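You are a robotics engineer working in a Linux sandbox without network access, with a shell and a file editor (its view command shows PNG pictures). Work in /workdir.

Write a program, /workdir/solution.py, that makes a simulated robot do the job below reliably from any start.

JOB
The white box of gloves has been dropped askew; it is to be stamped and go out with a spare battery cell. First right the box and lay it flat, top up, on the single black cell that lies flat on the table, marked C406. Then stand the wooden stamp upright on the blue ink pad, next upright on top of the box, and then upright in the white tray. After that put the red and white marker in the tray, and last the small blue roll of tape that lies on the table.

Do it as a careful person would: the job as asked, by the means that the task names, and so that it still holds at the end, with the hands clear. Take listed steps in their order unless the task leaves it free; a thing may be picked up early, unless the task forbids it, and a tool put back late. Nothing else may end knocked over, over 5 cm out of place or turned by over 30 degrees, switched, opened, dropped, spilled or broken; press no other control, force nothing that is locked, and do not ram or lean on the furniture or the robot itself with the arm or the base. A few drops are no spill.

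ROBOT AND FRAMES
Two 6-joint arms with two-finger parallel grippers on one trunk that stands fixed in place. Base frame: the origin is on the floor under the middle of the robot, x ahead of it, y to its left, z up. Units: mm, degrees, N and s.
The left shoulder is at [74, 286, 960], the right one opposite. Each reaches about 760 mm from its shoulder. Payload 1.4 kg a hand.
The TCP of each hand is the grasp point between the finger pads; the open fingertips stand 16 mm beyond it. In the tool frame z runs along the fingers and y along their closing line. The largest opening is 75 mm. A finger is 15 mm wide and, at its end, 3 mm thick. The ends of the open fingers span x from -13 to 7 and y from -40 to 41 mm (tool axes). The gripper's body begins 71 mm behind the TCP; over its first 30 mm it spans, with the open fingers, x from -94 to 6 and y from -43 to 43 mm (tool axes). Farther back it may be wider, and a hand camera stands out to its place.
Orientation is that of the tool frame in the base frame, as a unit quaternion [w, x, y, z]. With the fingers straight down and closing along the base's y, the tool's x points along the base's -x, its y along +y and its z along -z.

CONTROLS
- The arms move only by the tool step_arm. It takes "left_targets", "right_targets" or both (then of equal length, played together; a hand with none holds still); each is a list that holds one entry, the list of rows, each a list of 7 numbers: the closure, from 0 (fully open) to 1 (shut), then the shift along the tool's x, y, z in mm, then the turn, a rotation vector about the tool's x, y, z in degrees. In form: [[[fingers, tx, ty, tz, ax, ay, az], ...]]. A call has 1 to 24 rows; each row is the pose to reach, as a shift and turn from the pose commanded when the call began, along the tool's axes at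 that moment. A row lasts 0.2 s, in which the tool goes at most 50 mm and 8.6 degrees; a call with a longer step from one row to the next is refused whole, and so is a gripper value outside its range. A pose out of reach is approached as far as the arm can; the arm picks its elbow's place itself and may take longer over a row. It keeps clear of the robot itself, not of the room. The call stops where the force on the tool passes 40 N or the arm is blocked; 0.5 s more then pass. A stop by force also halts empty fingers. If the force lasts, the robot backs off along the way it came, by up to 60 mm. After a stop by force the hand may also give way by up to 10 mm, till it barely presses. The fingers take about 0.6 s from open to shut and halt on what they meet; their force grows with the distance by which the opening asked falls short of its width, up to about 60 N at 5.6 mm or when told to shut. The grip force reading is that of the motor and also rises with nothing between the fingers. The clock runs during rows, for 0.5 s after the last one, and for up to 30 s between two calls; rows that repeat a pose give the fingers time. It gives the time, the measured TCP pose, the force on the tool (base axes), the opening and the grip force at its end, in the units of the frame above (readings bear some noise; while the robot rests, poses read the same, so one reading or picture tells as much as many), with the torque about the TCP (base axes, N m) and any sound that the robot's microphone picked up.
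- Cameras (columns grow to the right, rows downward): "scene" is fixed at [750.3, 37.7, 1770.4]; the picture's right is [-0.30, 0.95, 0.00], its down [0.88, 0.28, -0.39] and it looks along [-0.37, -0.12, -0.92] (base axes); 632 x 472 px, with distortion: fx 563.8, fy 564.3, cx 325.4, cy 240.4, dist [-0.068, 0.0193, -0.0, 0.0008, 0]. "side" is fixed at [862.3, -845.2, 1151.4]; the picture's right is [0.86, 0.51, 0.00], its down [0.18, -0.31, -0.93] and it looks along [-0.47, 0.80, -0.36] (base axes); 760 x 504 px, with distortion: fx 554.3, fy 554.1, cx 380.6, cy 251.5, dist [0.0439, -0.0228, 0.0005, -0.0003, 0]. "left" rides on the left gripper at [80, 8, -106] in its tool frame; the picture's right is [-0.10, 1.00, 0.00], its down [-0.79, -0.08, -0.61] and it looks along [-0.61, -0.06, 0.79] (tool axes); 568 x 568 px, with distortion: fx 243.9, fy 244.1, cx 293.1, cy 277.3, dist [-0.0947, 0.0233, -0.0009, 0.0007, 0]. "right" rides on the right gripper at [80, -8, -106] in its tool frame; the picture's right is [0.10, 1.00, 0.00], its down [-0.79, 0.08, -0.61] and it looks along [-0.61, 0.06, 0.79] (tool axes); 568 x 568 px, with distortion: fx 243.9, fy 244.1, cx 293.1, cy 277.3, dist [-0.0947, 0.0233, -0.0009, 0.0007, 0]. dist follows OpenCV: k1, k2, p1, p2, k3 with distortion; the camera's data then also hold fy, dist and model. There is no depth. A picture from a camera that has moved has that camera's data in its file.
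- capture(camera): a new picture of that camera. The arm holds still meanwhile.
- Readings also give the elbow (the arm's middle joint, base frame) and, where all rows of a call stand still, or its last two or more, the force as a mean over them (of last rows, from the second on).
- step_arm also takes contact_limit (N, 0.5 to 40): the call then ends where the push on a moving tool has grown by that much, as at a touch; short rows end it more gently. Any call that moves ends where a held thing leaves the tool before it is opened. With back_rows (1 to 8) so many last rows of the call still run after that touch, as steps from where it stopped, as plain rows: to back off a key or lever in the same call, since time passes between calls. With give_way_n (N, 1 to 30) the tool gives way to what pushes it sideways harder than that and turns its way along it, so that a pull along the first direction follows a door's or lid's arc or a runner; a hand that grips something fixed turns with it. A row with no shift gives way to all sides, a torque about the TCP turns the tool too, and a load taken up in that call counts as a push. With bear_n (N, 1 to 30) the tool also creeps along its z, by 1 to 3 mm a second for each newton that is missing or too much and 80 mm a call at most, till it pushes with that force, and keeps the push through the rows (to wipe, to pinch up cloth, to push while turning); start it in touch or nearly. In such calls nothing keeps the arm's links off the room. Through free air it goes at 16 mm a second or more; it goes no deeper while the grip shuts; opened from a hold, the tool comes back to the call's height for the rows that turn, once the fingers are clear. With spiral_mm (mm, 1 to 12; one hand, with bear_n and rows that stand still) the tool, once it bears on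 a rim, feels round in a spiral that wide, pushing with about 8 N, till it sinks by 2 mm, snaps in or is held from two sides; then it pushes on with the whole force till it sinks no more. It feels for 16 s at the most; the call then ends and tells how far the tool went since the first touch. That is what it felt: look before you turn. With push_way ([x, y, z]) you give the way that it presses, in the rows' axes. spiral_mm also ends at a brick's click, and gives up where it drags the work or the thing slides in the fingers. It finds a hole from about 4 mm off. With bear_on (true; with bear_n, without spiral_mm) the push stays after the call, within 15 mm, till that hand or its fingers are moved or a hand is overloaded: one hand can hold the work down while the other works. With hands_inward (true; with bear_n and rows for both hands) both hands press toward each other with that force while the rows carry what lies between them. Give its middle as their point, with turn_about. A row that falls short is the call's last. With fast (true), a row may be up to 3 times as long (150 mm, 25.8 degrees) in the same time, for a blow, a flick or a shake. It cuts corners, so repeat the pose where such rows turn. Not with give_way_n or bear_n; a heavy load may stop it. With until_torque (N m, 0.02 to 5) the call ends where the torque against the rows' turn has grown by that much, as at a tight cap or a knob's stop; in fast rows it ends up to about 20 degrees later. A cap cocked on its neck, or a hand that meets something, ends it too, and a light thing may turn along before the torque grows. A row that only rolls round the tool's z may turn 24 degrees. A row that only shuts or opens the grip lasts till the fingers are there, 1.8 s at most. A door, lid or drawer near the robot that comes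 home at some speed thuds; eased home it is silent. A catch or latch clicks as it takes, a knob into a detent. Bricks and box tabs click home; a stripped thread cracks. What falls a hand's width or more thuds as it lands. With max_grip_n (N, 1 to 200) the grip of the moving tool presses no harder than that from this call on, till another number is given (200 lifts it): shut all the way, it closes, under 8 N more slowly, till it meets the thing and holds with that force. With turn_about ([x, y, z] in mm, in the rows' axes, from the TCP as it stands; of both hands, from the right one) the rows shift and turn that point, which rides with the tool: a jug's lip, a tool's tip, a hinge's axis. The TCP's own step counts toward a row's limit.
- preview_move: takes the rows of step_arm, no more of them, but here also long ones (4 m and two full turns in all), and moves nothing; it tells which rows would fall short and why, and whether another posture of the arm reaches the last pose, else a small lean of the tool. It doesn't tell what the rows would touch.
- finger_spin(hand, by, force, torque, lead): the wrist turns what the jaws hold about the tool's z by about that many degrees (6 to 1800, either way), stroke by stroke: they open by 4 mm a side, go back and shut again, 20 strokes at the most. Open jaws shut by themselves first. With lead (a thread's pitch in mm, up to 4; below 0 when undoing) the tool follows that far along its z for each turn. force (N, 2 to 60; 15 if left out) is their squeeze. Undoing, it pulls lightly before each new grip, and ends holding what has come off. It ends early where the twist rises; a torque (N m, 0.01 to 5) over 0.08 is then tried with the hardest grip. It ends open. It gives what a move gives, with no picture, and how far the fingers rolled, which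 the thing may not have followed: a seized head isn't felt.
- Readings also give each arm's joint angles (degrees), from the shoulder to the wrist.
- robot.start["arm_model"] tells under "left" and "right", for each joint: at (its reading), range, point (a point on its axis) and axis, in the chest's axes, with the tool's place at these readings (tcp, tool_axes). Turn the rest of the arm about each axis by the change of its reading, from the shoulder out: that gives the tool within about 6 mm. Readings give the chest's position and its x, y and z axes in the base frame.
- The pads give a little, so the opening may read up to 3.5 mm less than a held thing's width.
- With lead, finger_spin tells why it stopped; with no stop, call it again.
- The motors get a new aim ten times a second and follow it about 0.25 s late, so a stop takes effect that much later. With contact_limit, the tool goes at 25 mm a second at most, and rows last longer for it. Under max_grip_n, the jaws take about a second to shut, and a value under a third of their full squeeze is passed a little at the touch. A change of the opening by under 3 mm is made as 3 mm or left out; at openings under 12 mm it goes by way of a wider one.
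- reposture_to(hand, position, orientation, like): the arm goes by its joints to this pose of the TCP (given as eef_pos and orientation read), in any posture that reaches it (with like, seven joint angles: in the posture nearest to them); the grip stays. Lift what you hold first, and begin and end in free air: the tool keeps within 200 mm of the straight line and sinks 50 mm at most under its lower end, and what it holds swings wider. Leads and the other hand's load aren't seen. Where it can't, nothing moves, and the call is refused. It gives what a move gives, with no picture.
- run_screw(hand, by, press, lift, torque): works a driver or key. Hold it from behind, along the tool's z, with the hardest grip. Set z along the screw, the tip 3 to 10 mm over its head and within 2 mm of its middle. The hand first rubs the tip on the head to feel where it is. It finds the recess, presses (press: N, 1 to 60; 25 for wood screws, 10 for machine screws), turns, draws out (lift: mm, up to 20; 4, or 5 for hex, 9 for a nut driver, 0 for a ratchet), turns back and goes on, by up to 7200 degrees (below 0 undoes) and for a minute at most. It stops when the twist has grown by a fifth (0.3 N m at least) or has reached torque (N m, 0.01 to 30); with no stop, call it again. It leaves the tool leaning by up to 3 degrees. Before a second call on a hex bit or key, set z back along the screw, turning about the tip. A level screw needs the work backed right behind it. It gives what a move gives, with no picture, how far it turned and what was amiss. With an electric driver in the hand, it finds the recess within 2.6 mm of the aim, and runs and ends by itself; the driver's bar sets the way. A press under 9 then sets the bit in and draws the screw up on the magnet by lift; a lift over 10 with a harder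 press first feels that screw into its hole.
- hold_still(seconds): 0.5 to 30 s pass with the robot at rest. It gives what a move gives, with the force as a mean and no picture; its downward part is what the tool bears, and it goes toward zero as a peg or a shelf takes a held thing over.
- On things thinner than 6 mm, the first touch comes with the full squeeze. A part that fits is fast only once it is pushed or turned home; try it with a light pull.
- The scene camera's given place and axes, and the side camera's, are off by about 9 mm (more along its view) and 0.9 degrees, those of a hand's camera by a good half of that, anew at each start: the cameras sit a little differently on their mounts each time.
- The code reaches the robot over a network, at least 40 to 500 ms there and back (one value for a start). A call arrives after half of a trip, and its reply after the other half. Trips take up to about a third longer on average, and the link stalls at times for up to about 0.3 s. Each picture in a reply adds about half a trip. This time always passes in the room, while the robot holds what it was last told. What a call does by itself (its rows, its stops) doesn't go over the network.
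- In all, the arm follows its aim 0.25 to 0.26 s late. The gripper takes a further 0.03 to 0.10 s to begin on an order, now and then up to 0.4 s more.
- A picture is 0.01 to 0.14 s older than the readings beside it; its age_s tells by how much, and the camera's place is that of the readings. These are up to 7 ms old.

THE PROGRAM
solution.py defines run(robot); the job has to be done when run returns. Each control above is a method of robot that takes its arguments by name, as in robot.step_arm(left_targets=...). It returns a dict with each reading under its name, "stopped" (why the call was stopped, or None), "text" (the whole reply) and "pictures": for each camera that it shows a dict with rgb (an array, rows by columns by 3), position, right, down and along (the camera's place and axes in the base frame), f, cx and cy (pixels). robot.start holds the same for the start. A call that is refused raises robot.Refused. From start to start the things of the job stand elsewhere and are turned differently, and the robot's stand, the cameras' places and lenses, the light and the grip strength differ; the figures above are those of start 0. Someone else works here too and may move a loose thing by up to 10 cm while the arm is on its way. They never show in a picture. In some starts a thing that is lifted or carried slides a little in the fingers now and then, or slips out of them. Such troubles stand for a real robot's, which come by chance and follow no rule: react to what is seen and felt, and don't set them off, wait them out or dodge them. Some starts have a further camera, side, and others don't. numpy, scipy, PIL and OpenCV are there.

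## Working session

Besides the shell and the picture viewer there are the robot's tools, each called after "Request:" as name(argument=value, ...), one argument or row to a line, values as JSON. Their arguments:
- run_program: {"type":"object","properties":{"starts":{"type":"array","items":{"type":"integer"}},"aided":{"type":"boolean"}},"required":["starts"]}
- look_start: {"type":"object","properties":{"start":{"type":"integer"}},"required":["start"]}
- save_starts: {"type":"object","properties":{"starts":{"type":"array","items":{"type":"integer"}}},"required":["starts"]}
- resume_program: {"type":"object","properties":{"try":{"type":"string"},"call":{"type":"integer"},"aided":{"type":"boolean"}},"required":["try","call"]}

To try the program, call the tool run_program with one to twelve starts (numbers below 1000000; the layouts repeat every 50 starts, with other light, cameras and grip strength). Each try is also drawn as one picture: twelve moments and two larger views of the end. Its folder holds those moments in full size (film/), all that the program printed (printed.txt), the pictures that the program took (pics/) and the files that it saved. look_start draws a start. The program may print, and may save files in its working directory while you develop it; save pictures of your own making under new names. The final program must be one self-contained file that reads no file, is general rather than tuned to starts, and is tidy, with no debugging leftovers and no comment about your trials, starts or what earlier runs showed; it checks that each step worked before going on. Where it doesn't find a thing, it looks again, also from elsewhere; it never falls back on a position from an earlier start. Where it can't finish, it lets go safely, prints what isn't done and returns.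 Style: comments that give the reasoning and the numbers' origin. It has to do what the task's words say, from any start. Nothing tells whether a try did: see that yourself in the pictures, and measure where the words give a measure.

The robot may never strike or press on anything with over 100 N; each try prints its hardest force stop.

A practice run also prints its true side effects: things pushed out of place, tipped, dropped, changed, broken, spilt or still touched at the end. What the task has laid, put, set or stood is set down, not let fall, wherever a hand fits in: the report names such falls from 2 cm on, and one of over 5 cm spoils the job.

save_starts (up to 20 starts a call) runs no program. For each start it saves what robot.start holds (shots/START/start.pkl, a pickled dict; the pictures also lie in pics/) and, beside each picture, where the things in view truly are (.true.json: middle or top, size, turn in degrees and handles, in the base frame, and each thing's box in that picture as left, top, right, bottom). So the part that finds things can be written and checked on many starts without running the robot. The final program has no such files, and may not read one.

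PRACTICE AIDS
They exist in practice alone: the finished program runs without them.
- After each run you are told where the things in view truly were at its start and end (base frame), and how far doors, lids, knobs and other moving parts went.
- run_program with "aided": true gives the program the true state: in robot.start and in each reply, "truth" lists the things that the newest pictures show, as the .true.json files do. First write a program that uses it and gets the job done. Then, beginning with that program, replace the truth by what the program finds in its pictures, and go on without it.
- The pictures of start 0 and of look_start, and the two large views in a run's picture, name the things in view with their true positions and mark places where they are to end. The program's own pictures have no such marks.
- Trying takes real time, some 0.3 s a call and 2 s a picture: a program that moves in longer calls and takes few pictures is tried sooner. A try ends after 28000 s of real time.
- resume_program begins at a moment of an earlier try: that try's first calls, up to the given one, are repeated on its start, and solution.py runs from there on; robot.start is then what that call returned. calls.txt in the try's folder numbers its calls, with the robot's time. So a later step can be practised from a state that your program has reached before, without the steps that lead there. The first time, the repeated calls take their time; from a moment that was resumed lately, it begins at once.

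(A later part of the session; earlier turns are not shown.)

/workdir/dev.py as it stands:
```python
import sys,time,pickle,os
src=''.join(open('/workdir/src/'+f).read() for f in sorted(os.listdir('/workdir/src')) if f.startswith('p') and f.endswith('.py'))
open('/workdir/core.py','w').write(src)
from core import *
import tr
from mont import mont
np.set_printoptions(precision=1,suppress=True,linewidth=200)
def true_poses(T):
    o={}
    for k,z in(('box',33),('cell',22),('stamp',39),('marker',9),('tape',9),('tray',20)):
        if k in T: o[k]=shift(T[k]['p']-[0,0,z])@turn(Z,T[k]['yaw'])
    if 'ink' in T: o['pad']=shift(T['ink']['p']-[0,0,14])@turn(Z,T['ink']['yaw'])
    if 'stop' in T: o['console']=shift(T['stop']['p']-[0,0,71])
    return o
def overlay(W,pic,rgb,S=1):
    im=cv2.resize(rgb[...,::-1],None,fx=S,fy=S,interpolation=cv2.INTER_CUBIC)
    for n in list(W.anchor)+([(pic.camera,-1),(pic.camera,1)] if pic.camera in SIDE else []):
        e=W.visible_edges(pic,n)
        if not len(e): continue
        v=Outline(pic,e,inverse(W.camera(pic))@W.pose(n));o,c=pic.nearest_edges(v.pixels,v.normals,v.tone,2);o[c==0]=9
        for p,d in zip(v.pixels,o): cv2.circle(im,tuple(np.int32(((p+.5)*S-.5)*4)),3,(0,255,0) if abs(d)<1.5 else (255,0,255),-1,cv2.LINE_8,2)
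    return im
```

```bash
cd /workdir && cat src/p4_act.py; cat harness.py; cat mk.sh; cat rep.py
```

```text
# ---------------------------------------------------------------- moving

class Hitch(Exception):
    """A step can't go on as planned; the text tells why."""


EMPTY = 5       # an opening under this means that the fingers have shut on nothing


class Arm:
    """Drives one arm.  step_arm's rows start from the pose last commanded, which is kept as `aim`."""

    def __init__(self, robot, world, hand):
        self.robot, self.world, self.hand, self.side = robot, world, hand, SIDE[hand]
        self.aim = tool_pose(hand, robot.start)
        self.closure = 0.
        # The soft joints are aimed beyond where they are to rest: by `drag` against friction, by the bending
        # that the box makes while the arm is `bearing` it, and by `sag`, which is learnt from what is left.
        self.sag, self.empty_sag, self.drag = np.zeros((3, 6))
        self.bearing = False
        self.grasp = None       # the index of the grasp with which it holds a thing
        self.way_back = None    # while the fingers are around something: the joint readings that free them

    def send(self, poses):
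        for first in range(0, len(poses), 24):
            steps = inverse(self.aim) @ poses[first:first + 24]
            turns = Rotation.from_matrix(steps[:, :3, :3]).as_rotvec(degrees=True)
            rows = np.c_[np.full(len(steps), self.closure), steps[:, :3, 3], turns]
            reply = self.robot.step_arm(**{self.hand + '_targets': [rows.tolist()]})
            self.world.read(reply)
            self.aim = poses[first + len(steps) - 1]
            if reply['stopped'] or 'out of reach' in reply['text']:
                self.aim_anew(reply)
                raise Hitch(f'the {self.hand} arm fell short ({reply["stopped"] or "out of reach"})')

    def braced(self, q):
        """The aim, as joint angles, that holds the arm at the readings q."""
        return q + self.sag - (bending(self.side, q, GRASPS['box'].hold[self.grasp]) if self.bearing else 0)

    def aim_anew(self, reply):
        """A stop makes the measured pose the commanded one.  Under the box the arm has sunk since, so
        there it takes a move to an absolute pose to know the aim again."""
        self.sag, self.drag = np.zeros((2, 6))
        self.aim = forward(self.side, self.braced(self.world.q[self.hand]))[0]
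        if self.bearing:
            orientation = np.roll(Rotation.from_matrix(self.aim[:3, :3]).as_quat(), 1)
            self.world.read(self.robot.reposture_to(
                hand=self.hand, position=self.aim[:3, 3].tolist(), orientation=orientation.tolist(),
                like=list(reply[self.hand + '_joint angles'])))

    def glide(self, q, pace):
        """Goes straight through joint space to the readings q, at `pace` mm a row.  Gives the step by
        which the tool then misses them."""
        drag = FRICTION * np.clip((q - self.world.q[self.hand]) / .2, -1, 1)
        start, self.drag = joints_for(self.side, self.aim) - self.drag + drag, drag
        start, end = np.clip([start, self.braced(q) + drag], JOINT_MIN + [1, 1, 24, 1, 1, 1], JOINT_MAX - 1)
        # The true arm falls behind its readings if a nearly straight elbow moves over 3 degrees a row.
        rows = int(max(joint_travel(self.side, start, end) / pace, abs(end - start)[2] / 3)) + 1
        # The last pose is repeated, so that the arm has settled when a picture follows.
        self.send(forward(self.side, np.vstack([np.linspace(start, end, rows + 1), end]))[0])
        return between(*forward(self.side, np.array([q, self.world.q[self.hand]]))[0])

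    def learn_sag(self, q):
        """After a move to q through free air.  Of the first 0.4 degrees missed, some are only the joints' jerks."""
        miss = q - self.world.q[self.hand]
        self.sag = np.clip(self.sag + miss - .5 * np.clip(miss, -.4, .4), -2.5, 2.5)

    def bring(self, T, within=2., pace=12, tries=3):
        """Brings the tool truly to the nearby pose T, through free air, correcting by the readings."""
        for _ in range(tries):
            q = self.world.reading_for(self.hand, T, here=True)
            miss = self.glide(q, pace)
            self.learn_sag(q)
            if length(miss[:3]) < within and length(miss[3:]) < within:
                break
        if length(miss[:3]) > 20:
            raise Hitch(f'something holds the {self.hand} arm back')

    def relax(self):
        """Aims the arm where it is, so that it neither presses nor springs when the fingers move."""
        self.glide(self.world.q[self.hand], 6)

    def touch_down(self, T):
        """Lowers the tool past T, where its load should touch, till the readings show that it is held up.
        In free air they keep within 3 mm; 7 mm of overtravel make about 3 N."""
        for depth in np.arange(7, max(T[2, 3] - TABLE_Z, 8), 6):
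            if self.glide(self.world.reading_for(self.hand, shift(-depth * Z) @ T, here=True), 4)[2] > 4:
                break
        self.relax()

    def set_fingers(self, opening):
        self.closure = 1 - opening / 75
        self.send(np.array([self.aim] * 2))

    def back_out(self):
        q, self.way_back = self.way_back, None
        if q is not None:
            self.glide(q, 8)
            self.learn_sag(q)


# ---------------------------------------------------------------- the job

STEPS = [('box', 'cell'), ('stamp', 'pad'), ('stamp', 'box'), ('stamp', 'tray'), ('marker', 'tray'), ('tape', 'tray')]
PARKED = np.array([-60., 20, 80, 80, 90, 0])      # high and out to the arm's own side, fingers down
# Joint readings from which a hand's camera overlooks the table.  They differ in every wrist joint,
# which tells these joints' errors apart.
LOOKOUTS = np.array([[5., 8, 85, 70, 90, 0], [25, 25, 78, 55, 72, -20], [35, 22, 80, 58, 112, 25]])


class Job:
    def __init__(self, robot):
        self.robot, self.world = robot, World(robot.start)
        self.arms = {hand: Arm(robot, self.world, hand) for hand in SIDE}
        self.rounds = 0         # how often the hands have looked around
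        self.unsure = True      # whether the table has to be surveyed before anything else is done
        self.dropped = set()    # things that have not been set down since they slipped out
        self.attempt = None     # (hand, tool pose) of the grasp or set-down that is under way

    # -- looking and getting about

    def look(self, camera, seek=()):
        picture = Picture(camera, self.robot.capture(camera=camera)['pictures'][camera])
        return self.world.observe(picture, seek)

    def doubted(self, names=THINGS, trust=.65):
        return [name for name in names if self.world.trust[name] < trust]

    def load(self, hand):
        """The thing in the hand, or None."""
        return next((name for name, holder in self.world.holder.items() if holder == hand), None)

    def travel(self, hand, q, name=None):
        """Takes the hand, with what it holds, to the joint readings q by a free way."""
        world, arm, load = self.world, self.arms[hand], self.load(hand)
        arm.back_out()
        points = carry(inverse(world.tool(hand)) @ world.pose(load), surface(load)) if load else np.empty((0, 3))
        stops = Room(world, hand, name).route(world.q[hand], q, world.opening[hand], points)
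        if stops is None:
            raise Hitch(f'there is no free way for the {hand} arm')
        for stop in stops:
            arm.glide(stop, 15 if load == 'box' else 28)
        arm.learn_sag(q)

    def park(self, hands=SIDE):
        for hand in hands:
            if not self.load(hand) and abs(self.world.q[hand] - PARKED).max() > 8:
                self.travel(hand, PARKED)

    def look_around(self):
        """Looks over the table with each free hand's camera, which also shows the errors of the arm's
        readings.  From the second time on it looks from other places."""
        for hand in SIDE if not any(self.world.holder.values()) else ():
            for q in LOOKOUTS + min(self.rounds, 1) * self.world.random.uniform(-1, 1, (3, 6)) * [15, 5, 0, 15, 15, 20]:
                self.travel(hand, q)
                self.look(hand, self.doubted())
            self.park()
        self.rounds += 1

    def survey(self, needed):
        """Takes stock at the start and after a hitch: what the hands still hold and where the things are."""
        world = self.world
        world.read(self.robot.hold_still(seconds=.6))       # fingers that have lost something shut in this time
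        for hand, arm in self.arms.items():
            name = self.load(hand)
            if name and world.opening[hand] < EMPTY:
                T = world.pose(name)
                world.put(name, settled(T, world.floor_under(name, T[None, :2, 3])[0]))
                world.trust[name], arm.way_back = 0, raised(arm.side, world.q[hand], 40)
                self.dropped.add(name)
            arm.bearing, arm.sag = self.load(hand) == 'box', np.zeros(6)
        self.park()
        self.look('scene', self.doubted())
        if not self.rounds or self.doubted(needed):
            self.look_around()
        for name in self.doubted(needed, .45):
            raise Hitch(f'the {name} is nowhere to be seen')
        self.unsure = False

    # -- taking and putting

    def confirm(self, hand, name):
        if self.look(hand).get(name, 0) < .4:
            self.world.trust[name] = 0
            raise Hitch(f'the {name} is not where it was')

    def take(self, hand, name, index):
        world, arm, grasps = self.world, self.arms[hand], GRASPS[name]

        def pose(share):
            """The tool's pose at this share of the way out from the grasp."""
            T = world.pose(name)
            return shift(share * grasps.stand_off(T, index)) @ T @ grasps.hold[index]

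        def check():
            self.confirm(hand, name)
            strayed = length((pose(0) - planned)[:3, 3])
            if strayed > 25 or pick_costs(world, hand, name, np.array([index]))[0] > cost + 3:
                raise Hitch(f'things have shifted around the {name}')

        cost, planned = pick_costs(world, hand, name, np.array([index]))[0], pose(0)
        self.park([other for other in SIDE if other != hand])
        self.attempt = hand, planned
        self.travel(hand, raised(arm.side, world.reading_for(hand, pose(1.15)), 45), name)
        arm.set_fingers(grasps.opening)
        check()
        for share in (1.15, .85, .4) if name == 'box' else (.8, .35):
            arm.bring(pose(share))
            arm.way_back = world.reading_for(hand, pose(1.15), here=True)
            check()
        arm.empty_sag = arm.sag
        for _ in range(3):
            arm.bring(pose(0), pace=6, tries=2)
            arm.sag = arm.empty_sag         # what was missed here may be due to a touch
            arm.relax()
            self.look(hand)
            # Shutting the fingers centres the thing between them and squares it; the rest of the miss stays.
            T = world.pose(name)
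            miss = between(inverse(grasps.hold[index]), inverse(world.tool(hand)) @ T) * [1, 0, 1, 0, 1, 0]
            if length((inverse(pose(0)) @ world.tool(hand))[[0, 2], 3]) < 4.5:
                break
        else:
            raise Hitch(f'the fingers do not get around the {name}')
        arm.set_fingers(0)
        if not -4.5 < world.opening[hand] - grasps.width < 3:     # the pads give by up to 3.5 mm
            arm.set_fingers(grasps.opening)
            world.trust[name] = 0
            raise Hitch(f'the fingers missed the {name}')
        world.put(name, world.tool(hand) @ nudge(inverse(grasps.hold[index]), miss), GRIPPED, hand)
        arm.grasp, arm.way_back, arm.bearing = index, None, name == 'box'
        self.dropped.discard(name)
        if name == 'box':
            world.loosen((hand, 'posture'), LOADED_ERROR)
            world.loosen('tray', [3, 3, 0, 0, 0, 2])       # it may be dragged along a little
        arm.bring(shift(HOVER) @ T @ grasps.hold[index], 6, pace=8)
        self.attempt = None

    def in_hand(self, hand, name):
        """Looks at the thing in the hand, where it may have slid, and gives the tool's pose in its frame."""
        if self.world.opening[hand] < EMPTY:
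            raise Hitch(f'the {name} has slipped out')
        self.look(hand)
        return inverse(self.world.pose(name)) @ self.world.tool(hand)

    def put(self, hand, name, goal):
        """Sets the held thing down on its goal.  False if that can't be done with the hold that it has."""
        world, arm = self.world, self.arms[hand]

        def pose(height):
            return shift(height * Z) @ world.pose(goal) @ end @ hold

        for _ in range(3):
            hold = self.in_hand(hand, name)
            pairs = best_pairs(world, hand, name, goal, np.array([arm.grasp]), hold[None], np.zeros(1))
            if not pairs:
                return False
            end = pairs[0][2]
            if abs(between(world.tool(hand), pose(55))).max() < 15:
                break
            self.travel(hand, world.reading_for(hand, pose(55), here=name == 'box'), name)
            self.look('scene')
        if goal != 'free spot' and self.doubted([goal], .45):
            raise Hitch(f'the {goal} is not where it was')
        self.attempt = hand, pose(0)
        for height, within in (45, 5), (22, 3):
            arm.bring(pose(height), within, pace=8)
            seen = self.in_hand(hand, name)
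            if name == 'box':       # low down, the tray's wall may hide too much of a small thing
                hold = seen
        arm.bring(pose(10), pace=8, tries=2)
        if name == 'box':
            # Aimed as if it were empty, the arm sinks under the box till the cell bears it.
            arm.bearing, arm.sag = False, arm.empty_sag
            world.fade((hand, 'posture'), POSTURE_ERROR)
            arm.glide(world.reading_for(hand, pose(-3)), 4)
            arm.relax()
        else:
            arm.touch_down(pose(0))
        self.in_hand(hand, name)
        # A good landing is within 4 mm of the expected height.
        if abs(between(pose(0), world.tool(hand))[2]) > 8:
            raise Hitch(f'the {name} has not come to rest on the {goal}')
        self.let_go(hand, name, world.pose(goal)[2, 3] + rest_height(name, goal))
        self.confirm(hand, name)
        return True

    def let_go(self, hand, name, height):
        """Opens the fingers from a thing that rests at this height, and frees them."""
        world, arm, grasps = self.world, self.arms[hand], GRASPS[name]
        T = settled(world.pose(name), height)
        away = shift(1.15 * grasps.stand_off(T, arm.grasp)) @ world.tool(hand)
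        arm.way_back = world.reading_for(hand, away, here=True)
        world.put(name, T, JUST_SET_DOWN)
        arm.set_fingers(grasps.opening)
        arm.back_out()

    # -- the steps

    def is_on(self, name, goal):
        world = self.world
        if world.holder.get(name) or self.doubted([name, goal], .45):
            return False
        local = inverse(world.pose(goal)) @ world.pose(name)
        half_x, half_y = {'cell': (35, 30), 'pad': (25, 16), 'box': (75, 40), 'tray': (88, 63)}[goal]
        return (abs(local[:3, 3] - rest_height(name, goal) * Z) < (half_x, half_y, 7)).all() and lean(local) < 8

    def advance(self, name, goal):
        """Moves the thing to its goal; or, where that can't be done at once, it or another to a free spot."""
        world = self.world
        held = next(filter(None, map(self.load, SIDE)), None)
        if held is None:
            option = plan(world, name, goal)
            blocker = in_the_way(world, option) if name == 'box' else None
            if blocker or option is None and name != 'box':
                name, goal = blocker[0] if blocker else name, 'free spot'
                world.free_spot = free_spot(world, *blocker or [name])
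                option = plan(world, name, goal)
            if option is None:
                raise Hitch(f'no grasp of the {name} leads to the {goal}')
            self.take(option[1], name, option[2])
        elif held != name:
            name, goal = held, 'free spot'
        hand = world.holder[name]
        if not self.put(hand, name, goal):
            world.free_spot = free_spot(world, name)
            if name == 'box' or not self.put(hand, name, 'free spot'):
                raise Hitch(f'there is no place for the {name}')

    def carry_out(self, name, goal):
        """Brings the thing to its goal; True once it is seen there."""
        needed = [name, goal] + ['tray'] * (name == 'box')      # the fingers have to pass close by the tray
        for _ in range(9):
            try:
                self.attempt = None
                if self.unsure or self.doubted(needed, .45):
                    self.survey(needed)
                # What has fallen into place is still taken up and set down, if it can be.
                if self.is_on(name, goal) and (name not in self.dropped or not plan(self.world, name, goal)):
                    return True
                self.advance(name, goal)
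            except (Hitch, self.robot.Refused) as hitch:
                print(f'Trying again: {hitch}.')
                self.unsure = True
                if self.attempt:
                    self.world.troubles.append(self.attempt)
        return not self.unsure and self.is_on(name, goal)

    def withdraw(self):
        """Lowers what a hand still holds onto whatever is under it, lets go, and parks the arms."""
        for hand, arm in self.arms.items():
            for _ in range(3):
                try:
                    name = self.load(hand)
                    if name:
                        arm.bearing = False
                        arm.touch_down(self.world.tool(hand))
                        self.let_go(hand, name, self.world.pose(name)[2, 3])
                    self.park([hand])
                    break
                except (Hitch, self.robot.Refused) as hitch:
                    print(f'While withdrawing: {hitch}.')


def settled(T, height):
    """The pose in which a thing comes to stand if it is let go at T, nearly upright, on a level surface."""
    return shift(np.r_[T[:2, 3], height]) @ turn(Z, heading(T))


def run(robot):
    job = Job(robot)
    # After the steps, the table is surveyed again, and each thing's last step is repeated if it no longer holds.
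    last_steps = list(dict(STEPS).items())
    for done, step in enumerate(STEPS + last_steps):
        job.unsure |= done == len(STEPS)
        # The box has to lie on the cell before any later step begins.
        if not (job.carry_out(*STEPS[0]) and job.carry_out(*step)):
            for name, goal in STEPS[done:] or [step]:
                print(f'Not done: the {name} on the {goal}.')
            break
    job.withdraw()


# ================= development harness (not part of the final program)
import pickle, time, traceback
np.set_printoptions(precision=1, suppress=True, linewidth=200)
_NAMES={'box':('sealed box of gloves',33),'cell':('battery cell',22),'stamp':('rubber stamp',39),'pad':('ink',14),'marker':('marker pen',9),'tray':('white counting tray',20),'tape':('insulating tape',9),'console':('red stop button',71)}
class _D: n=0;log=None;truth={};states=[];moves=[];job=None;t=0
def _log(*a): print(f'[{_D.n}]',*a,file=_D.log,flush=True)
def _truth(r):
    th={t['name']:t for t in r.get('truth') or [] if ('top' not in t or t['name']=='ink') and not (t['name']=='battery cell' and t['centre'][2]>750)}
    return {k:(np.array(th[v].get('centre',th[v].get('top')),float),th[v].get('yaw',0),th[v].get('tilt',0),z) for k,(v,z) in _NAMES.items() if v in th}
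class _Robot:
    def __init__(s,r): s.r=r;s.start=r.start;s.Refused=r.Refused
    def __getattr__(s,k):
        def f(**kw):
            r=getattr(s.r,k)(**kw);_D.n+=1;_D.t=r.get('t',_D.t)
            if k=='capture': _D.pic=r['pictures'][kw['camera']];_D.truth=_truth(r)
            if k=='step_arm':
                _D.reply=r
                if r['stopped'] or 'reach' in r['text'] or 'sound' in r['text'].lower(): _log('TEXT',r['stopped'],[l for l in r['text'].split('\n') if ':' not in l or len(l)>70 or 'sound' in l.lower()])
            return r
        return f
_print=print
def _errs(W,names):
    o=[]
    for n in names:
        if n in _D.truth and n in W.anchor:
            p,yaw,tilt,z=_D.truth[n];o.append((n,carry(W.pose(n),np.array([[0,0,z]]))[0]-p))
    return o
_observe=World.observe
def _obs(W,pic,seek=()):
    t=time.process_time();st=pickle.dumps(W.__dict__)
    T0=W.tool(pic.camera) if pic.camera in SIDE else None
    an=dict(W.anchor);sup=_observe(W,pic,seek);mv=[k for k in W.anchor if W.anchor[k] is not an.get(k)]
    _D.states.append(dict(n=_D.n,cam=pic.camera,state=st,seek=list(seek),meta={k:v for k,v in _D.pic.items() if k!='rgb'},truth=_D.truth,sup=sup))
    e=_errs(W,list(W.anchor));m=np.median([v for _,v in e],0) if e else 0
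    d=between(T0,W.tool(pic.camera)) if T0 is not None else np.zeros(6)
    _log('look',pic.camera,'%.1fs'%(time.process_time()-t),' '.join(f'{k[:3]}{v*100:.0f}' for k,v in sup.items()),'MOVED %s'%mv if mv else '','d %.1f %.1f'%(length(d[:3]),length(d[3:])),'err',' '.join(f'{n[:3]}{length(v-m):.0f}' for n,v in e if length(v-m)>3.5),
         *[f'held {n} {_D.truth[n][:3]} est tilt {lean(W.pose(n)):.0f} w {W.opening[W.holder[n]]}' for n in W.anchor if W.holder[n] and n in _D.truth])
    return sup
World.observe=_obs
_send=Arm.send
def _snd(A,poses):
    q0=A.world.q[A.hand].copy();a0=joints_for(A.side,A.aim)
    try: _send(A,poses)
    finally: _D.moves.append((_D.n,A.hand,a0,q0,joints_for(A.side,A.aim),A.world.q[A.hand].copy(),dict(A.world.holder),_D.reply[A.hand+'_ft_force'],_D.reply[A.hand+'_grip_width']))
Arm.send=_snd
_bring=Arm.bring
def _brg(A,T,*a,**k):
    n=_D.n;_bring(A,T,*a,**k);d=between(T,A.world.tool(A.hand));_log(' bring',_D.n-n,'miss',d[:3],'%.1f'%length(d[3:]),'z %.0f'%T[2,3])
Arm.bring=_brg
_plan=plan
def plan(W,name,goal,*a,**k):
    t=time.process_time();st=pickle.dumps(W.__dict__);o=_plan(W,name,goal,*a,**k);_D.states.append(dict(n=_D.n,cam='plan',state=st,name=name,goal=goal))
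    _log('PLAN' if len(W.anchor)>5 else 'BARE',name,goal.replace(' ',''),'%.1fs'%(time.process_time()-t),o and (round(float(o[0]),1),o[1],int(o[2]),carry(GRASPS[name].hold[o[2]],FINGERTIP[None])[0],o[3][:2,3],round(float(heading(o[3])))));return o
def print(*a,**k):
    if 'file' not in k: _log('PRINT',*a);a=(f'[{_D.n}]',)+a
    _print(*a,**k)
_run=run
def run(robot):
    _D.n=0;_D.log=open('log.txt','w');_D.states=[];_D.moves=[];t=time.process_time()
    try: _run(_Robot(robot))
    except Exception: traceback.print_exc();traceback.print_exc(file=_D.log)
    finally:
        pickle.dump((_D.states,_D.moves),open('states.pkl','wb'));print('end t %.0f cpu %.0f'%(_D.t,time.process_time()-t));_D.log.close()
#!/bin/bash
cd /workdir; cat src/p*.py > core.py
if [ "$1" = final ]; then cp core.py solution.py; else cat core.py harness.py > solution.py; fi
python -c "import ast;ast.parse(open('solution.py').read())"; awk 'length>120{print FILENAME": "FNR" too long"}' src/p*.py
def rep(p,a,b,n=1):
    p={1:'src/p1_geo.py',2:'src/p2_see.py',3:'src/p3_plan.py',4:'src/p4_act.py'}.get(p,p)
    s=open(p).read();assert s.count(a)>=1,(p,a);assert n!=1 or s.count(a)==1,(p,a,s.count(a));open(p,'w').write(s.replace(a,b))
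def span(p,a,b,new):
    p={1:'src/p1_geo.py',2:'src/p2_see.py',3:'src/p3_plan.py',4:'src/p4_act.py'}.get(p,p)
    s=open(p).read();i=s.index(a);j=s.index(b,i) if b else len(s);open(p,'w').write(s[:i]+new+s[j:])
```

```bash
cd /workdir && sed -n 1,285p src/p2_see.py; tail -25 src/p1_geo.py
```

```text
# ---------------------------------------------------------------- pictures

def camera_pose(picture):
    T = shift(picture['position'])
    u, _, v = np.linalg.svd(np.array([picture['right'], picture['down'], picture['along']], float).T)
    T[:3, :3] = u @ v
    return T


class Picture:
    """A camera's picture as maps of how wooden, red, blue, light and dark each spot is."""

    def __init__(self, camera, data):
        self.camera = camera
        self.given = camera_pose(data)
        self.focal = np.array([data['f'], data.get('fy', data['f'])])
        self.centre = np.array([data['cx'], data['cy']])
        self.lens = np.asarray(data.get('dist', np.zeros(5)), float)
        self.size = np.array(data['rgb'].shape[1::-1])
        # Logarithms turn light and colour cast into offsets.  Most of any view is grey, so the
        # median colour is the cast.  The 10 added keeps the grain of dark spots down.
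        r, g, b = np.moveaxis(np.log(cv2.GaussianBlur(data['rgb'].astype('f4'), (0, 0), .7) + 10), 2, 0)
        warm, cold, light = r - g - np.median(r - g), b - g - np.median(b - g), (r + g + b) / 3
        colours = [np.minimum(-cold, 3 * warm + .2), warm + cold - .1, np.minimum(cold - warm, 4 * cold + .1)]
        white = np.exp(2 * (light - np.percentile(light, 99.5)))       # stresses the brightest things
        self.maps = {0: np.stack([np.maximum(c, 0) for c in colours] + [light, -light, light, white, -light])}

    def project(self, points):
        """Pixels of points given in the camera's frame."""
        xy = points[..., :2] / np.maximum(points[..., 2:], 1)
        rr = np.minimum((xy ** 2).sum(-1, keepdims=True), 6)
        k1, k2, p1, p2, k3 = self.lens
        xy = xy * (1 + rr * (k1 + rr * (k2 + rr * k3)) + 2 * (xy @ [p2, p1])[..., None]) + rr * [p2, p1]
        return xy * self.focal + self.centre

    def shows(self, pixels, border=4):
        return ((pixels > border) & (pixels < self.size - 1 - border)).all(-1)

    def contrast(self, pixels, normals, tone, reach):
        """0 to 1: how clearly the tone is stronger at `reach` pixels inside an outline than outside."""
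        blur = int(reach / 2)
        if blur not in self.maps:
            self.maps[blur] = np.stack([cv2.GaussianBlur(m, (0, 0), blur) for m in self.maps[0]])
        inside, outside = (np.clip(pixels + s * reach * normals + .5, 0, self.size - 1).astype(int) for s in (-1, 1))
        maps = self.maps[blur]
        step = maps[tone, inside[..., 1], inside[..., 0]] - maps[tone, outside[..., 1], outside[..., 0]]
        return np.tanh(np.where(tone == ANY, abs(step) / 2, np.maximum(step, 0)) / .35)

    def nearest_edges(self, pixels, normals, tone, reach):
        """For each outline sample, the pixels along its normal to the best edge within reach, and that edge's
        clearness from 0 (there is none) to 1."""
        along = np.arange(-reach - 1.5, reach + 1.6, .5)
        u, v = np.moveaxis(pixels[:, None] + along[:, None] * normals[:, None], 2, 0).astype('f4')
        profile = np.zeros(u.shape)
        for t in np.unique(tone):
            profile[tone == t] = cv2.remap(self.maps[0][t], u[tone == t], v[tone == t], cv2.INTER_CUBIC,
                                           borderMode=cv2.BORDER_REPLICATE)
        drop = profile[:, :-4] - profile[:, 4:]
        drop = np.where((tone == ANY)[:, None], abs(drop), drop)
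        before, here, after, along = drop[:, :-2], drop[:, 1:-1], drop[:, 2:], along[3:-3]
        # 0.06 is about three times the grain of the noisiest camera.
        merit = np.where((here > .06) & (here >= before) & (here >= after),
                         np.minimum(here, .4) * np.exp(-.5 * (along / reach) ** 2), 0)
        best = np.arange(len(merit)), merit.argmax(1)
        fine = (before - after)[best] / np.minimum((before + after - 2 * here)[best], -1e-6) / 4
        return np.where(merit[best] > 0, along[best[1]] + fine, 0), (merit[best] > 0) * np.minimum(here[best] / .15, 1)


class Outline:
    """Outline samples of a shape as a camera would see them, for one pose or many (in the camera's frame)."""

    def __init__(self, picture, edges, T):
        eye = inverse(T)[..., :, 3]
        self.points, self.tone = edges[:, :3], edges[:, 15].astype(int)
        seen = carry(T, self.points)
        self.pixels = picture.project(seen)
        tangent = picture.project(carry(T, self.points + edges[:, 3:6])) - self.pixels
        # Which of the two planes faces the camera tells on which side of the edge the outside is.
        self.sense = 1. * (eye @ edges[:, 6:10].T > 0) - (eye @ edges[:, 10:14].T > 0)
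        stretch = length(tangent) + 1e-9
        self.normals = tangent[..., ::-1] * [-1, 1] * (self.sense / stretch)[..., None]
        self.span = abs(self.sense) * edges[:, 14] * stretch      # pixels of edge that a sample stands for
        self.framed = picture.shows(self.pixels) & (seen[..., 2] > 40)


# ---------------------------------------------------------------- what is where

# Standard deviations, as steps for nudge() where they have six entries.
FIXED_CAMERA_ERROR = [7, 7, 14, .9, .9, .9]       # the brief: 9 mm, more along the view, and 0.9 degrees
MOUNT_ERROR = [3.5, 3.5, 7, .4, .4, .4]              # a good half of that for the hands' cameras
JOINT_ERROR = [.7, .7, .7, 3, 3, 3]               # the wrist's joints make most of the hand's 2 to 6 degrees
BASE_ERROR = [5, 5, 5]
POSTURE_ERROR = np.array([2.5, 2.5, 2.5, .6, .6, .6])   # what these leave over; it is new after 30 degrees of travel
LOADED_ERROR = np.array([4, 4, 6, 2, 2, 1])        # the same with the box's weight bending the arm
LYING = [12, 12, .5, .3, .3, 8]                   # a thing that rests on something level
BOLTED = [12, 12, .5, .3, .3, 1.5]                # the console is square with the table, which the robot faces
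LOOSE = [12, 12, 10, 6, 6, 8]                     # a thing that may lean
JUST_SET_DOWN = [4, 4, 1, .5, .5, 3]              # opening fingers may push it a little
GRIPPED = [1.5, 1, 1.5, 2, 2, 1.5]                # in the tool's frame, just after the fingers have shut
SLID = np.array([6, 1.5, 6, 2, 8, 2])             # a thing can slide and pivot between the pads
CREEP = [.4, .4, 0, 0, 0, .2]                     # allowed from picture to picture, so that no fit is final
FOUND, SURE = .58, .75                            # shares of an outline on its edges; clutter gives up to 0.5
WORK_AREA = ((230, 800), (-520, 560))             # x and y of the table as far as the arms reach


def scattered(shape, poses, scores, distance):
    """The best 20 poses in their order, without those whose middle is within this distance of a better one's."""
    middles, kept = carry(poses, shape.corners.mean(0)[None])[:, 0], []
    for k in np.argsort(-scores)[:600]:
        if len(kept) < 20 and (length(middles[kept] - middles[k]) > distance).all():
            kept.append(k)
    return poses[kept]


class World:
    """A Kalman filter over the things' poses and the errors of cameras and arms.

    self.x holds all corrections and self.P their covariance.  Methods that take x accept a stack
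    of them, which gives the derivatives in one call.
    """

    def __init__(self, start):
        errors = {name: LYING for name in THINGS}
        errors['scene'] = FIXED_CAMERA_ERROR
        for hand in SIDE:
            errors.update({(hand, 'mount'): MOUNT_ERROR, (hand, 'joints'): JOINT_ERROR,
                           (hand, 'base'): BASE_ERROR, (hand, 'posture'): POSTURE_ERROR})
        ends = np.cumsum([len(e) for e in errors.values()])
        self.slot = {key: slice(end - len(errors[key]), end) for key, end in zip(errors, ends)}
        self.P = np.diag(np.concatenate(list(errors.values())) ** 2.)
        self.x = np.zeros(len(self.P))
        self.anchor = {}    # thing -> the pose that its correction applies to; in the tool's frame while it is held
        self.holder = {}    # thing -> hand
        self.trust = dict.fromkeys(THINGS, 0.)      # how well the last pictures bore a thing's pose out, as a support
        self.troubles = []  # (hand, tool pose) of the grasps and set-downs that went wrong
        self.free_spot = None       # the pose of the place on the table that is chosen for putting a thing aside
        self.mount = {hand: inverse(tool_pose(hand, start)) @ camera_pose(start['pictures'][hand]) for hand in SIDE}
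        self.q = {hand: joints_for(SIDE[hand], tool_pose(hand, start)) for hand in SIDE}
        self.opening = {hand: start[hand + '_grip_width'] for hand in SIDE}
        self.random = np.random.default_rng(0)

    # -- the state

    def read(self, reply):
        for hand in SIDE:
            self.arm_at(hand, tool_pose(hand, reply))
            self.opening[hand] = reply[hand + '_grip_width']

    def arm_at(self, hand, T):
        q = joints_for(SIDE[hand], T)
        error = LOADED_ERROR if self.holder.get('box') == hand else POSTURE_ERROR
        self.fade((hand, 'posture'), error, np.exp(-length(q - self.q[hand]) / 30))
        self.q[hand] = q

    def fade(self, key, error, keep=0.):
        """Forgets a correction, all but the share `keep`."""
        s = self.slot[key]
        self.x[s] *= keep
        self.P[s] *= keep
        self.P[:, s] *= keep
        self.P[s, s] += np.diag(np.square(error) * (1 - keep ** 2))

    def loosen(self, key, error):
        self.P[self.slot[key], self.slot[key]] += np.diag(np.square(error))

    def put(self, name, T, error=None, holder=None):
        """Takes the thing to be at T, give or take the error, and to be in that hand or in none."""
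        self.holder[name] = holder
        self.anchor[name] = inverse(self.tool(holder)) @ T if holder else T
        self.fade(name, error or (BOLTED if name == 'console' else LYING if lean(T) < 3 else LOOSE))

    def part(self, key, x):
        return (self.x if x is None else x)[..., self.slot[key]]

    def tool(self, hand, x=None):
        """Where the tool truly is."""
        T = forward(SIDE[hand], self.q[hand] + self.part((hand, 'joints'), x))[0]
        return nudge(shift(self.part((hand, 'base'), x)) @ T, self.part((hand, 'posture'), x))

    def reading_for(self, hand, T, here=False):
        """The joint readings that bring the tool truly to T; `here` if T is close to where it is now."""
        if here:
            T = nudge(T, -self.part((hand, 'posture'), None))
        return joints_for(SIDE[hand], shift(-self.part((hand, 'base'), None)) @ T) - self.part((hand, 'joints'), None)

    def pose(self, name, x=None):
        if name == 'free spot':
            return self.free_spot
        if name in FINGERS:
            hand, sign = name
            return self.tool(hand, x) @ shift(sign * self.opening[hand] / 2 * Y)
        if self.holder[name]:
            return self.tool(self.holder[name], x) @ nudge(np.eye(4), self.part(name, x)) @ self.anchor[name]
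        return nudge(self.anchor[name], self.part(name, x))

    def camera(self, picture, x=None):
        hand = picture.camera
        if hand in SIDE:
            return self.tool(hand, x) @ self.mount[hand] @ nudge(np.eye(4), self.part((hand, 'mount'), x))
        return picture.given @ nudge(np.eye(4), self.part(picture.camera, x))

    def lying(self):
        return [name for name in self.anchor if not self.holder[name]]

    def balls(self, hand):
        centres, radii = arm_balls(SIDE[hand], self.q[hand] + self.part((hand, 'joints'), None))
        return centres + self.part((hand, 'base'), None), radii

    # -- fitting outlines

    def unhidden(self, name, eye, points):
        """Which of the points just outside a thing's outline the eye sees past the robot and the things."""
        free = np.ones(len(points), bool)
        for other in list(self.anchor) + FINGERS:
            local = carry(inverse(self.pose(other)), np.vstack([eye, points]))
            for solid in SHAPES[other].solids if other != name or SHAPES[name].plain else ():
                entry = solid.entry(local[0], local[1:])
                free &= np.isinf(entry) if other == name else (1 - entry) * length(points - eye) < 4
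        rays = unit(points - eye)
        for hand in SIDE:
            local = carry(inverse(self.tool(hand)), np.vstack([eye, points]))
            free &= PALM.entry(local[0], local[1:]) > 1
            centres, radii = self.balls(hand)
            depth = rays @ (centres - eye).T
            miss = length(centres - eye) ** 2 - depth ** 2
            free &= ~((miss < radii ** 2) & (depth > 2 * radii) & (depth < length(points - eye)[:, None])).any(1)
        return free

    def visible_edges(self, picture, name):
        camera, T, shape = self.camera(picture), self.pose(name), SHAPES[name]
        view = Outline(picture, shape.edges, inverse(camera) @ T)
        keep = np.flatnonzero((view.span > 0) & view.framed)
        points, eye = carry(T, view.points[keep]), camera[:3, 3]
        # An edge needs a free view of a few pixels beside it.
        outward = unit(np.cross(points - eye, shape.edges[keep, 3:6] @ T[:3, :3].T)) * view.sense[keep, None]
        pixel = outward * length(points - eye)[:, None] / picture.focal[0]
        return shape.edges[keep[self.unhidden(name, eye, points + .4 * pixel)
                                & self.unhidden(name, eye, points + 2.5 * pixel)]]

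    def linearise(self, picture, edges):
        """Pixels, normals, tones and spans of the samples, and their pixels' derivatives by the state."""
        trials = self.x + np.vstack([0 * self.x, .01 * np.eye(len(self.x))])
        into_camera = inverse(self.camera(picture, trials))
        columns = []
        for name, rows in edges.items():
            T = into_camera @ self.pose(name, trials)
            view = Outline(picture, rows, T[0])
            pixels = picture.project(carry(T, view.points))
            columns.append((view.pixels, view.normals, view.tone, view.span,
                            np.moveaxis(pixels[1:] - pixels[0], 0, 2) / .01))
        return [np.concatenate(c) for c in zip(*columns)]

    def coarse_fit(self, picture, edges):
        """Brings the outlines within a few pixels of their edges: a cross-entropy search over the
        eight directions in which the state's uncertainty moves them most."""
        pixels, normals, tone, span, J = self.linearise(picture, edges)
        some = self.random.choice(len(span), 250, p=np.sqrt(span) / np.sqrt(span).sum())
        pixels, normals, tone, J = pixels[some], normals[some], tone[some], J[some]
        root = np.linalg.cholesky(self.P)
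        ways = root @ np.linalg.svd((J @ root).reshape(-1, len(root)), full_matrices=False)[2][:8].T
        mean, spread = np.zeros(8), 1.4 ** 2 * np.eye(8)
        for _ in range(12):
            trials = self.random.multivariate_normal(mean, spread, 700)
            moved = np.moveaxis(J @ ways @ trials.T, 2, 0)
            scatter = np.median(length(moved - moved.mean(0)))
            if scatter < 1.2:
                break
            score = picture.contrast(pixels + moved, normals, tone, np.clip(scatter / 2, 2, 8)).mean(1)
            best = trials[np.argsort(.002 * (trials ** 2).sum(1) - score)[:30]]
            mean, spread = best.mean(0), .8 * np.cov(best.T) + .15 * spread
        self.x = self.x + ways @ mean

    def fit(self, picture, names, start=None):
        """Updates the state from the outlines of these things, beginning at `start` or with a coarse search.

        For each thing of which enough is in view it gives the support, that is the share of the
        outline which lies on an edge of the right tone, and the outline's length in pixels.
        """
        prior = self.x
        self.x = prior if start is None else start
        for reach in (None, 5, 3, 2, 2) if start is None else (3, 2, 2):
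            if reach != 2:
                edges = {name: self.visible_edges(picture, name) for name in names}
             for rows in (FINGER[:5], FINGER[4:6], FINGER[5:8], FINGER[7:])]
    edges = np.vstack([outline(part, DARK) for part in parts[:2]])
    return Shape(parts, [edges[abs(edges[:, 5]) > .4]], plain=True)     # only the edges that run along it


TABLE_Z = 720.
SHAPES = _shapes()
THINGS = list(SHAPES)
FINGERS = [(hand, sign) for hand in SIDE for sign in (-1, 1)]
PALM = Solid(cuboid((-94, 9), (-45, 45), (-101, -59)))      # the gripper's body with the fingers' slides
SHAPES.update({finger: _finger_shape(finger[1]) for finger in FINGERS})
# The console is bolted to the table, so the table's near right corner and the cell fixture with its hoses
# have their places in its frame.
TABLE_CORNER = np.array([-305, -850])
FIXTURE = [Solid(cuboid((190, 600), (-1100, -530), (0, 85))), Solid(cuboid((240, 600), (-1100, -440), (0, 330))),
           Solid(cuboid((285, 600), (-440, -340), (0, 330)))]
# What a thing may come to rest on besides the table: half the length and width of the surface, and its height.
RESTS_ON = {'box': {'tray': (100, 75, 40), 'cell': (91, 58, 45)},
            'stamp': {'tray': (100, 75, 3), 'pad': (55, 36, 14), 'cell': (91, 58, 45), 'box': (107, 61, 66)},
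            'marker': {'tray': (100, 75, 3)}, 'tape': {'tray': (100, 75, 3)}}
SMALL = ['stamp', 'marker', 'tape']


def rest_height(name, goal):
    return 0 if goal == 'free spot' else RESTS_ON[name][goal][2]
```

```bash
cd /workdir && export OMP_NUM_THREADS=1 OPENBLAS_NUM_THREADS=1; cat chk.py; python chk.py 026 | cut -c1-220 | head -70
```

```text
import sys,glob,re
for run in sys.argv[1:]:
  for d in sorted(glob.glob(f'runs/{run}*'),key=lambda s:(s.split('_')[0],int(s.split('start')[-1]))):
    try: L=open(d+'/log.txt').read().split('\n')
    except Exception: continue
    pl=[re.search(r"PLAN (\w+) (\w+) \S+ (?:\(([\d.]+), '(\w))?",l) for l in L if 'PLAN' in l]
    print(d[5:],' '.join(f'{m[1][:3]}>{m[2][:3]}:{m[3]}{m[4]}' for m in pl))
    for l in L:
        if 'TEXT' in l or ('PRINT' in l and 'end t' not in l) or 'Error' in l or 'File' in l: print('    ',l[:200])
        m=re.search(r'MOVED (\[.*?\])',l)
        n=int(l[1:l.index(']')]) if l.startswith('[') else 0
        if m and n>20 and m[1]!="['console']": print('    ',l[:170])
        elif ' err ' in l and n>18:
            e=[x for x in re.findall(r'([a-z]{3})(\d+)',l.split(' err ')[1].split('held')[0]) if x[0]!='con' and int(x[1])>9]
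            if e: print('    ',l[:170])
026_start23 box>cel:4.6r sta>pad:0.5r sta>box:0.9r sta>tra:1.6r mar>tra:7.0l tap>tra:3.9l
026_start25 box>cel:4.5r sta>pad:0.5r sta>box:0.8r sta>tra:1.0r mar>tra:5.8l mar>tra:6.0l tap>tra:1.9l
     [152] look left 3.8s box98 pad62 sta71 mar78 cel83 tra98 MOVED ['marker'] d 2.4 0.7 err pad4 tap5 con4 cel4
     [152] PRINT Trying again: things have shifted around the marker.
026_start28 box>cel:4.9r sta>pad:0.5r sta>box:0.5r sta>tra:1.0r mar>tra:6.6l tap>tra:3.2l
     [135] look right 2.3s box100 sta67  d 1.1 0.1 err sta11 held stamp (array([ 539., -165.,  921.]), -93.0, 1) est tilt 15 w 29.2
     [138] look scene 1.7s box92 pad99 mar98 tap100 con97 cel90 tra99 sta65  d 0.0 0.0 err sta11 held stamp (array([492., 149., 810.]), -30.0, 15) est tilt 0 w 29.2
     [139] look right 3.4s mar83 tap70 con73 tra88 sta57  d 2.8 0.1 err sta10 held stamp (array([492., 149., 810.]), -30.0, 15) est tilt 1 w 29.2
     [141] look right 3.2s mar86 tap66 con59 tra91 sta57  d 1.9 0.2 err sta10 held stamp (array([492., 151., 800.]), -29.0, 15) est tilt 1 w 29.2
     [148] PRINT Trying again: the stamp has not come to rest on the tray.
026_start29 box>cel:5.3r sta>pad:0.7r sta>box:0.8r sta>tra:1.0r mar>tra:6.0l tap>tra:3.5l
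026_start31 box>cel:4.7r sta>pad:0.4r sta>box:0.7r sta>tra:1.2r mar>tra:5.5l tap>tra:3.3l
026_start32 box>cel:5.6r box>cel:7.2r sta>pad:0.5r sta>box:0.7r sta>tra:0.8r mar>tra:5.8l tap>tra:3.5l
     [30] PRINT Trying again: things have shifted around the box.
     [58] look right 1.7s tra71 box90  d 17.7 2.9 err box27 tra9 held box (array([552.,   4., 841.]), -84.0, 1) est tilt 3 w 65.8
026_start33 box>cel:4.5r sta>pad:0.4r sta>box:0.8r sta>tra:1.0r mar>tra:6.3l tap>tra:3.0l
026_start36 box>cel:4.5r sta>pad:0.4r sta>box:0.7r sta>tra:1.2r mar>tra:5.0l tap>tra:2.6l
```

```bash
cd /workdir && export OMP_NUM_THREADS=1 OPENBLAS_NUM_THREADS=1; awk -F'[][]' '$2>=124 && $2<=175' runs/026_start28/log.txt | cut -c1-230; echo; awk -F'[][]' '$2>=15 && $2<=66' runs/026_start32/log.txt | cut -c1-230; cat show.py
```

```text
[125]  bring 2 miss [-0.7 -0.4 -1.1] 0.5 z 933
[126] look right 1.0s box99 sta59  d 0.8 0.2 err 
[127]  bring 1 miss [ 1.  -0.2  1.9] 0.1 z 909
[128] look right 1.3s box99 sta54  d 0.7 0.2 err 
[130]  bring 2 miss [0.2 0.9 0.4] 0.3 z 889
[132] look right 1.5s box97 sta45  d 1.1 0.3 err 
[134]  bring 1 miss [-1.1 -1.7 -2.7] 0.5 z 944
[135] look right 2.3s box100 sta67  d 1.1 0.1 err sta11 held stamp (array([ 539., -165.,  921.]), -93.0, 1) est tilt 15 w 29.2
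[138] look scene 1.7s box92 pad99 mar98 tap100 con97 cel90 tra99 sta65  d 0.0 0.0 err sta11 held stamp (array([492., 149., 810.]), -30.0, 15) est tilt 0 w 29.2
[139] look right 3.4s mar83 tap70 con73 tra88 sta57  d 2.8 0.1 err sta10 held stamp (array([492., 149., 810.]), -30.0, 15) est tilt 1 w 29.2
[140]  bring 1 miss [-1.  -0.7 -1.3] 0.4 z 821
[141] look right 3.2s mar86 tap66 con59 tra91 sta57  d 1.9 0.2 err sta10 held stamp (array([492., 151., 800.]), -29.0, 15) est tilt 1 w 29.2
[143]  bring 2 miss [0.8 0.3 1.3] 0.3 z 798
[144] look right 1.8s mar72 tap54 con84 tra86 sta83  d 1.2 0.5 err  held stamp (array([492., 153., 780.]), -29.0, 16) est tilt 16 w 29.2
[145]  bring 1 miss [-0.9  0.2 -1. ] 0.4 z 786
[148] look right 3.1s mar88 tap54 sta61  d 1.2 0.2 err  held stamp (array([498., 158., 766.]), -29.0, 18) est tilt 18 w 29.2
[148] PRINT Trying again: the stamp has not come to rest on the tray.
[150] look scene 0.9s box92 pad100 mar96 tap100 con98 cel90 tra99 sta84  d 0.0 0.0 err  held stamp (array([498., 158., 766.]), -29.0, 18) est tilt 18 w 29.2
[151] look right 1.6s mar92 tap63 sta81  d 1.6 0.1 err  held stamp (array([498., 158., 766.]), -29.0, 18) est tilt 21 w 29.2
[154] look scene 0.5s box92 pad100 mar98 tap100 con98 cel87 tra99 sta0  d 0.0 0.0 err  held stamp (array([492., 154., 809.]), -30.0, 4) est tilt 1 w 29.2
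[155] look right 1.6s mar94 tap83 con83 tra91 sta67  d 2.7 0.1 err  held stamp (array([492., 154., 809.]), -30.0, 4) est tilt 5 w 29.2
[156]  bring 1 miss [-0.7  0.7 -2.3] 0.4 z 827
[157] look right 1.6s mar92 tap79 con79 tra90 sta69  d 2.3 0.1 err sta4 held stamp (array([494., 157., 804.]), -30.0, 0) est tilt 0 w 29.2
[158]  bring 1 miss [ 0.3 -0.6  1. ] 0.3 z 804
[159] look right 2.6s mar90 tap69 con69 tra88 sta68  d 1.6 0.2 err  held stamp (array([495., 158., 787.]), -30.0, 0) est tilt 0 w 29.2
[161]  bring 2 miss [0.2 0.9 0.9] 0.5 z 792
[164] look right 0.8s mar87 tap64 con67 tra89 sta76  d 1.4 0.3 err sta4 held stamp (array([497., 160., 763.]), -30.0, 1) est tilt 1 w 29.2
[167] look right 0.6s sta77 mar99 tap86 con86 tra85  d 1.8 0.3 err 
[167] PLAN marker tray 0.7s (6.6, 'left', 37, array([-1.9,  0. ,  2.1]), array([8., 8.]), 45)
[175] look left 1.1s box92 sta82 mar78 tap80 con90 cel100 tra98  d 2.9 0.3 err 

[16] look left 0.7s box91 pad80 sta80 mar87 cel97 tra83  d 1.8 0.6 err cel4
[18] look left 1.1s box93 sta61 mar88 con96 cel84 tra82  d 1.2 0.4 err cel4
[20] PLAN box cell 3.5s (5.6, 'right', 334, array([-81.,  47.,  32.]), array([-6.,  0.]), 30)
[20] BARE box cell 10.6s (5.6, 'right', 334, array([-81.,  47.,  32.]), array([-6.,  0.]), 30)
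[25] look right 0.6s box97 cel97 tra58  d 4.7 1.2 err cel4
[26]  bring 1 miss [-0.8 -0.1 -1.3] 0.3 z 794
[27] look right 0.9s box97 mar65 cel100 tra53  d 2.8 0.2 err cel4
[29]  bring 2 miss [ 0.1 -0.7 -0.5] 0.2 z 794
[30] look right 0.9s box99 mar66 cel100 tra60  d 0.6 0.2 err cel4
[30] PRINT Trying again: things have shifted around the box.
[36] look scene 1.0s box96 pad99 sta100 mar96 tap100 con100 cel100 tra98  d 0.0 0.0 err 
[36] PLAN box cell 7.5s (7.2, 'right', 2736, array([-90.1,  -1. ,  32. ]), array([-12.,  -6.]), 10)
[36] BARE box cell 15.8s (6.2, 'right', 10015, array([99. , 40.1, 32. ]), array([0., 0.]), 20)
[42] look right 1.1s box97 con36 tra96  d 2.7 0.6 err 
[45]  bring 3 miss [ 0.8  0.1 -0.9] 0.1 z 794
[46] look right 1.0s box89 cel100 tra96  d 1.3 0.3 err 
[47]  bring 1 miss [-0.6  1.  -1.5] 0.3 z 794
[48] look right 1.1s box89 cel100 tra97  d 1.0 0.2 err 
[51]  bring 3 miss [-1.2  0.6 -0.5] 0.5 z 794
[52] look right 1.2s box83 tra84  d 4.8 0.3 err box6 tra4
[53]  bring 1 miss [ 0.4  1.7 -0.6] 0.2 z 794
[55] look right 0.9s box88 tra94  d 2.9 0.3 err box5 tra4
[57]  bring 1 miss [ 2.3  1.6 -1.5] 1.3 z 849
[58] look right 1.7s tra71 box90  d 17.7 2.9 err box27 tra9 held box (array([552.,   4., 841.]), -84.0, 1) est tilt 3 w 65.8
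[61] look scene 1.0s pad98 sta100 mar98 tap100 con100 cel81 tra100 box97  d 0.0 0.0 err  held box (array([ 616., -299.,  828.]), -120.0, 3) est tilt 3 w 65.7
[62] look right 1.4s pad71 cel86 box90  d 2.6 0.8 err  held box (array([ 616., -299.,  828.]), -120.0, 3) est tilt 3 w 65.7
[64] look scene 1.1s pad98 sta100 mar99 tap100 con100 cel91 tra100 box96  d 0.0 0.0 err  held box (array([ 626., -305.,  852.]), -120.0, 1) est tilt 1 w 65.7
[65] look right 2.2s pad67 cel68 box91  d 1.0 0.5 err  held box (array([ 627., -305.,  852.]), -120.0, 1) est tilt 0 w 65.7
[66]  bring 1 miss [-1.5  0.8 -0.5] 0.5 z 845
from dev import *
import glob
def load(run):
    d=sorted(glob.glob(f'/workdir/runs/{run}*'))[0];S,M=pickle.load(open(d+'/states.pkl','rb'))
    F=sorted((f for f in glob.glob(d+'/pics/*.png') if '/000_' not in f),key=lambda f:int(f.split('/')[-1].split('_')[0]))
    for s,f in zip([s for s in S if s['cam']!='plan'],F): s['file']=f
    return d,(S,M)
def world(st):
    W=World.__new__(World);W.__dict__.update(pickle.loads(st['state']));return W
def picture(d,st):
    rgb=cv2.imread(st['file'])[...,::-1].copy();return Picture(st['cam'],dict(st['meta'],rgb=rgb)),rgb
if __name__=='__main__':
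    d,(S,M)=load(sys.argv[1]);ims=[];lab=[]
    for n in map(int,sys.argv[2:]):
        st=[s for s in S if s['n']==n and s['cam']!='plan'][0];W=world(st);pic,rgb=picture(d,st)
        sup=W.observe(pic,st['seek']);print(n,{k:round(float(v),2) for k,v in sup.items()})
        if not sup: print(W.fit(pic,W.lying(),W.x))
        ims.append(overlay(W,pic,rgb));lab.append(n)
    mont(ims,'v/a.png',min(len(ims),3) if len(ims)!=4 else 2,568,568,lab)
```

```bash
cd /workdir && export OMP_NUM_THREADS=1 OPENBLAS_NUM_THREADS=1; python show.py 026_start28 132 135 139 141 144 148
```

```text
132 {'box': 0.97, 'stamp': 0.45}
135 {'box': 1.0, 'stamp': 0.67}
139 {'marker': 0.83, 'tape': 0.7, 'console': 0.73, 'tray': 0.88, 'stamp': 0.57}
141 {'marker': 0.86, 'tape': 0.66, 'console': 0.59, 'tray': 0.91, 'stamp': 0.57}
144 {'marker': 0.72, 'tape': 0.54, 'console': 0.84, 'tray': 0.86, 'stamp': 0.83}
148 {'marker': 0.88, 'tape': 0.54, 'stamp': 0.61}
```

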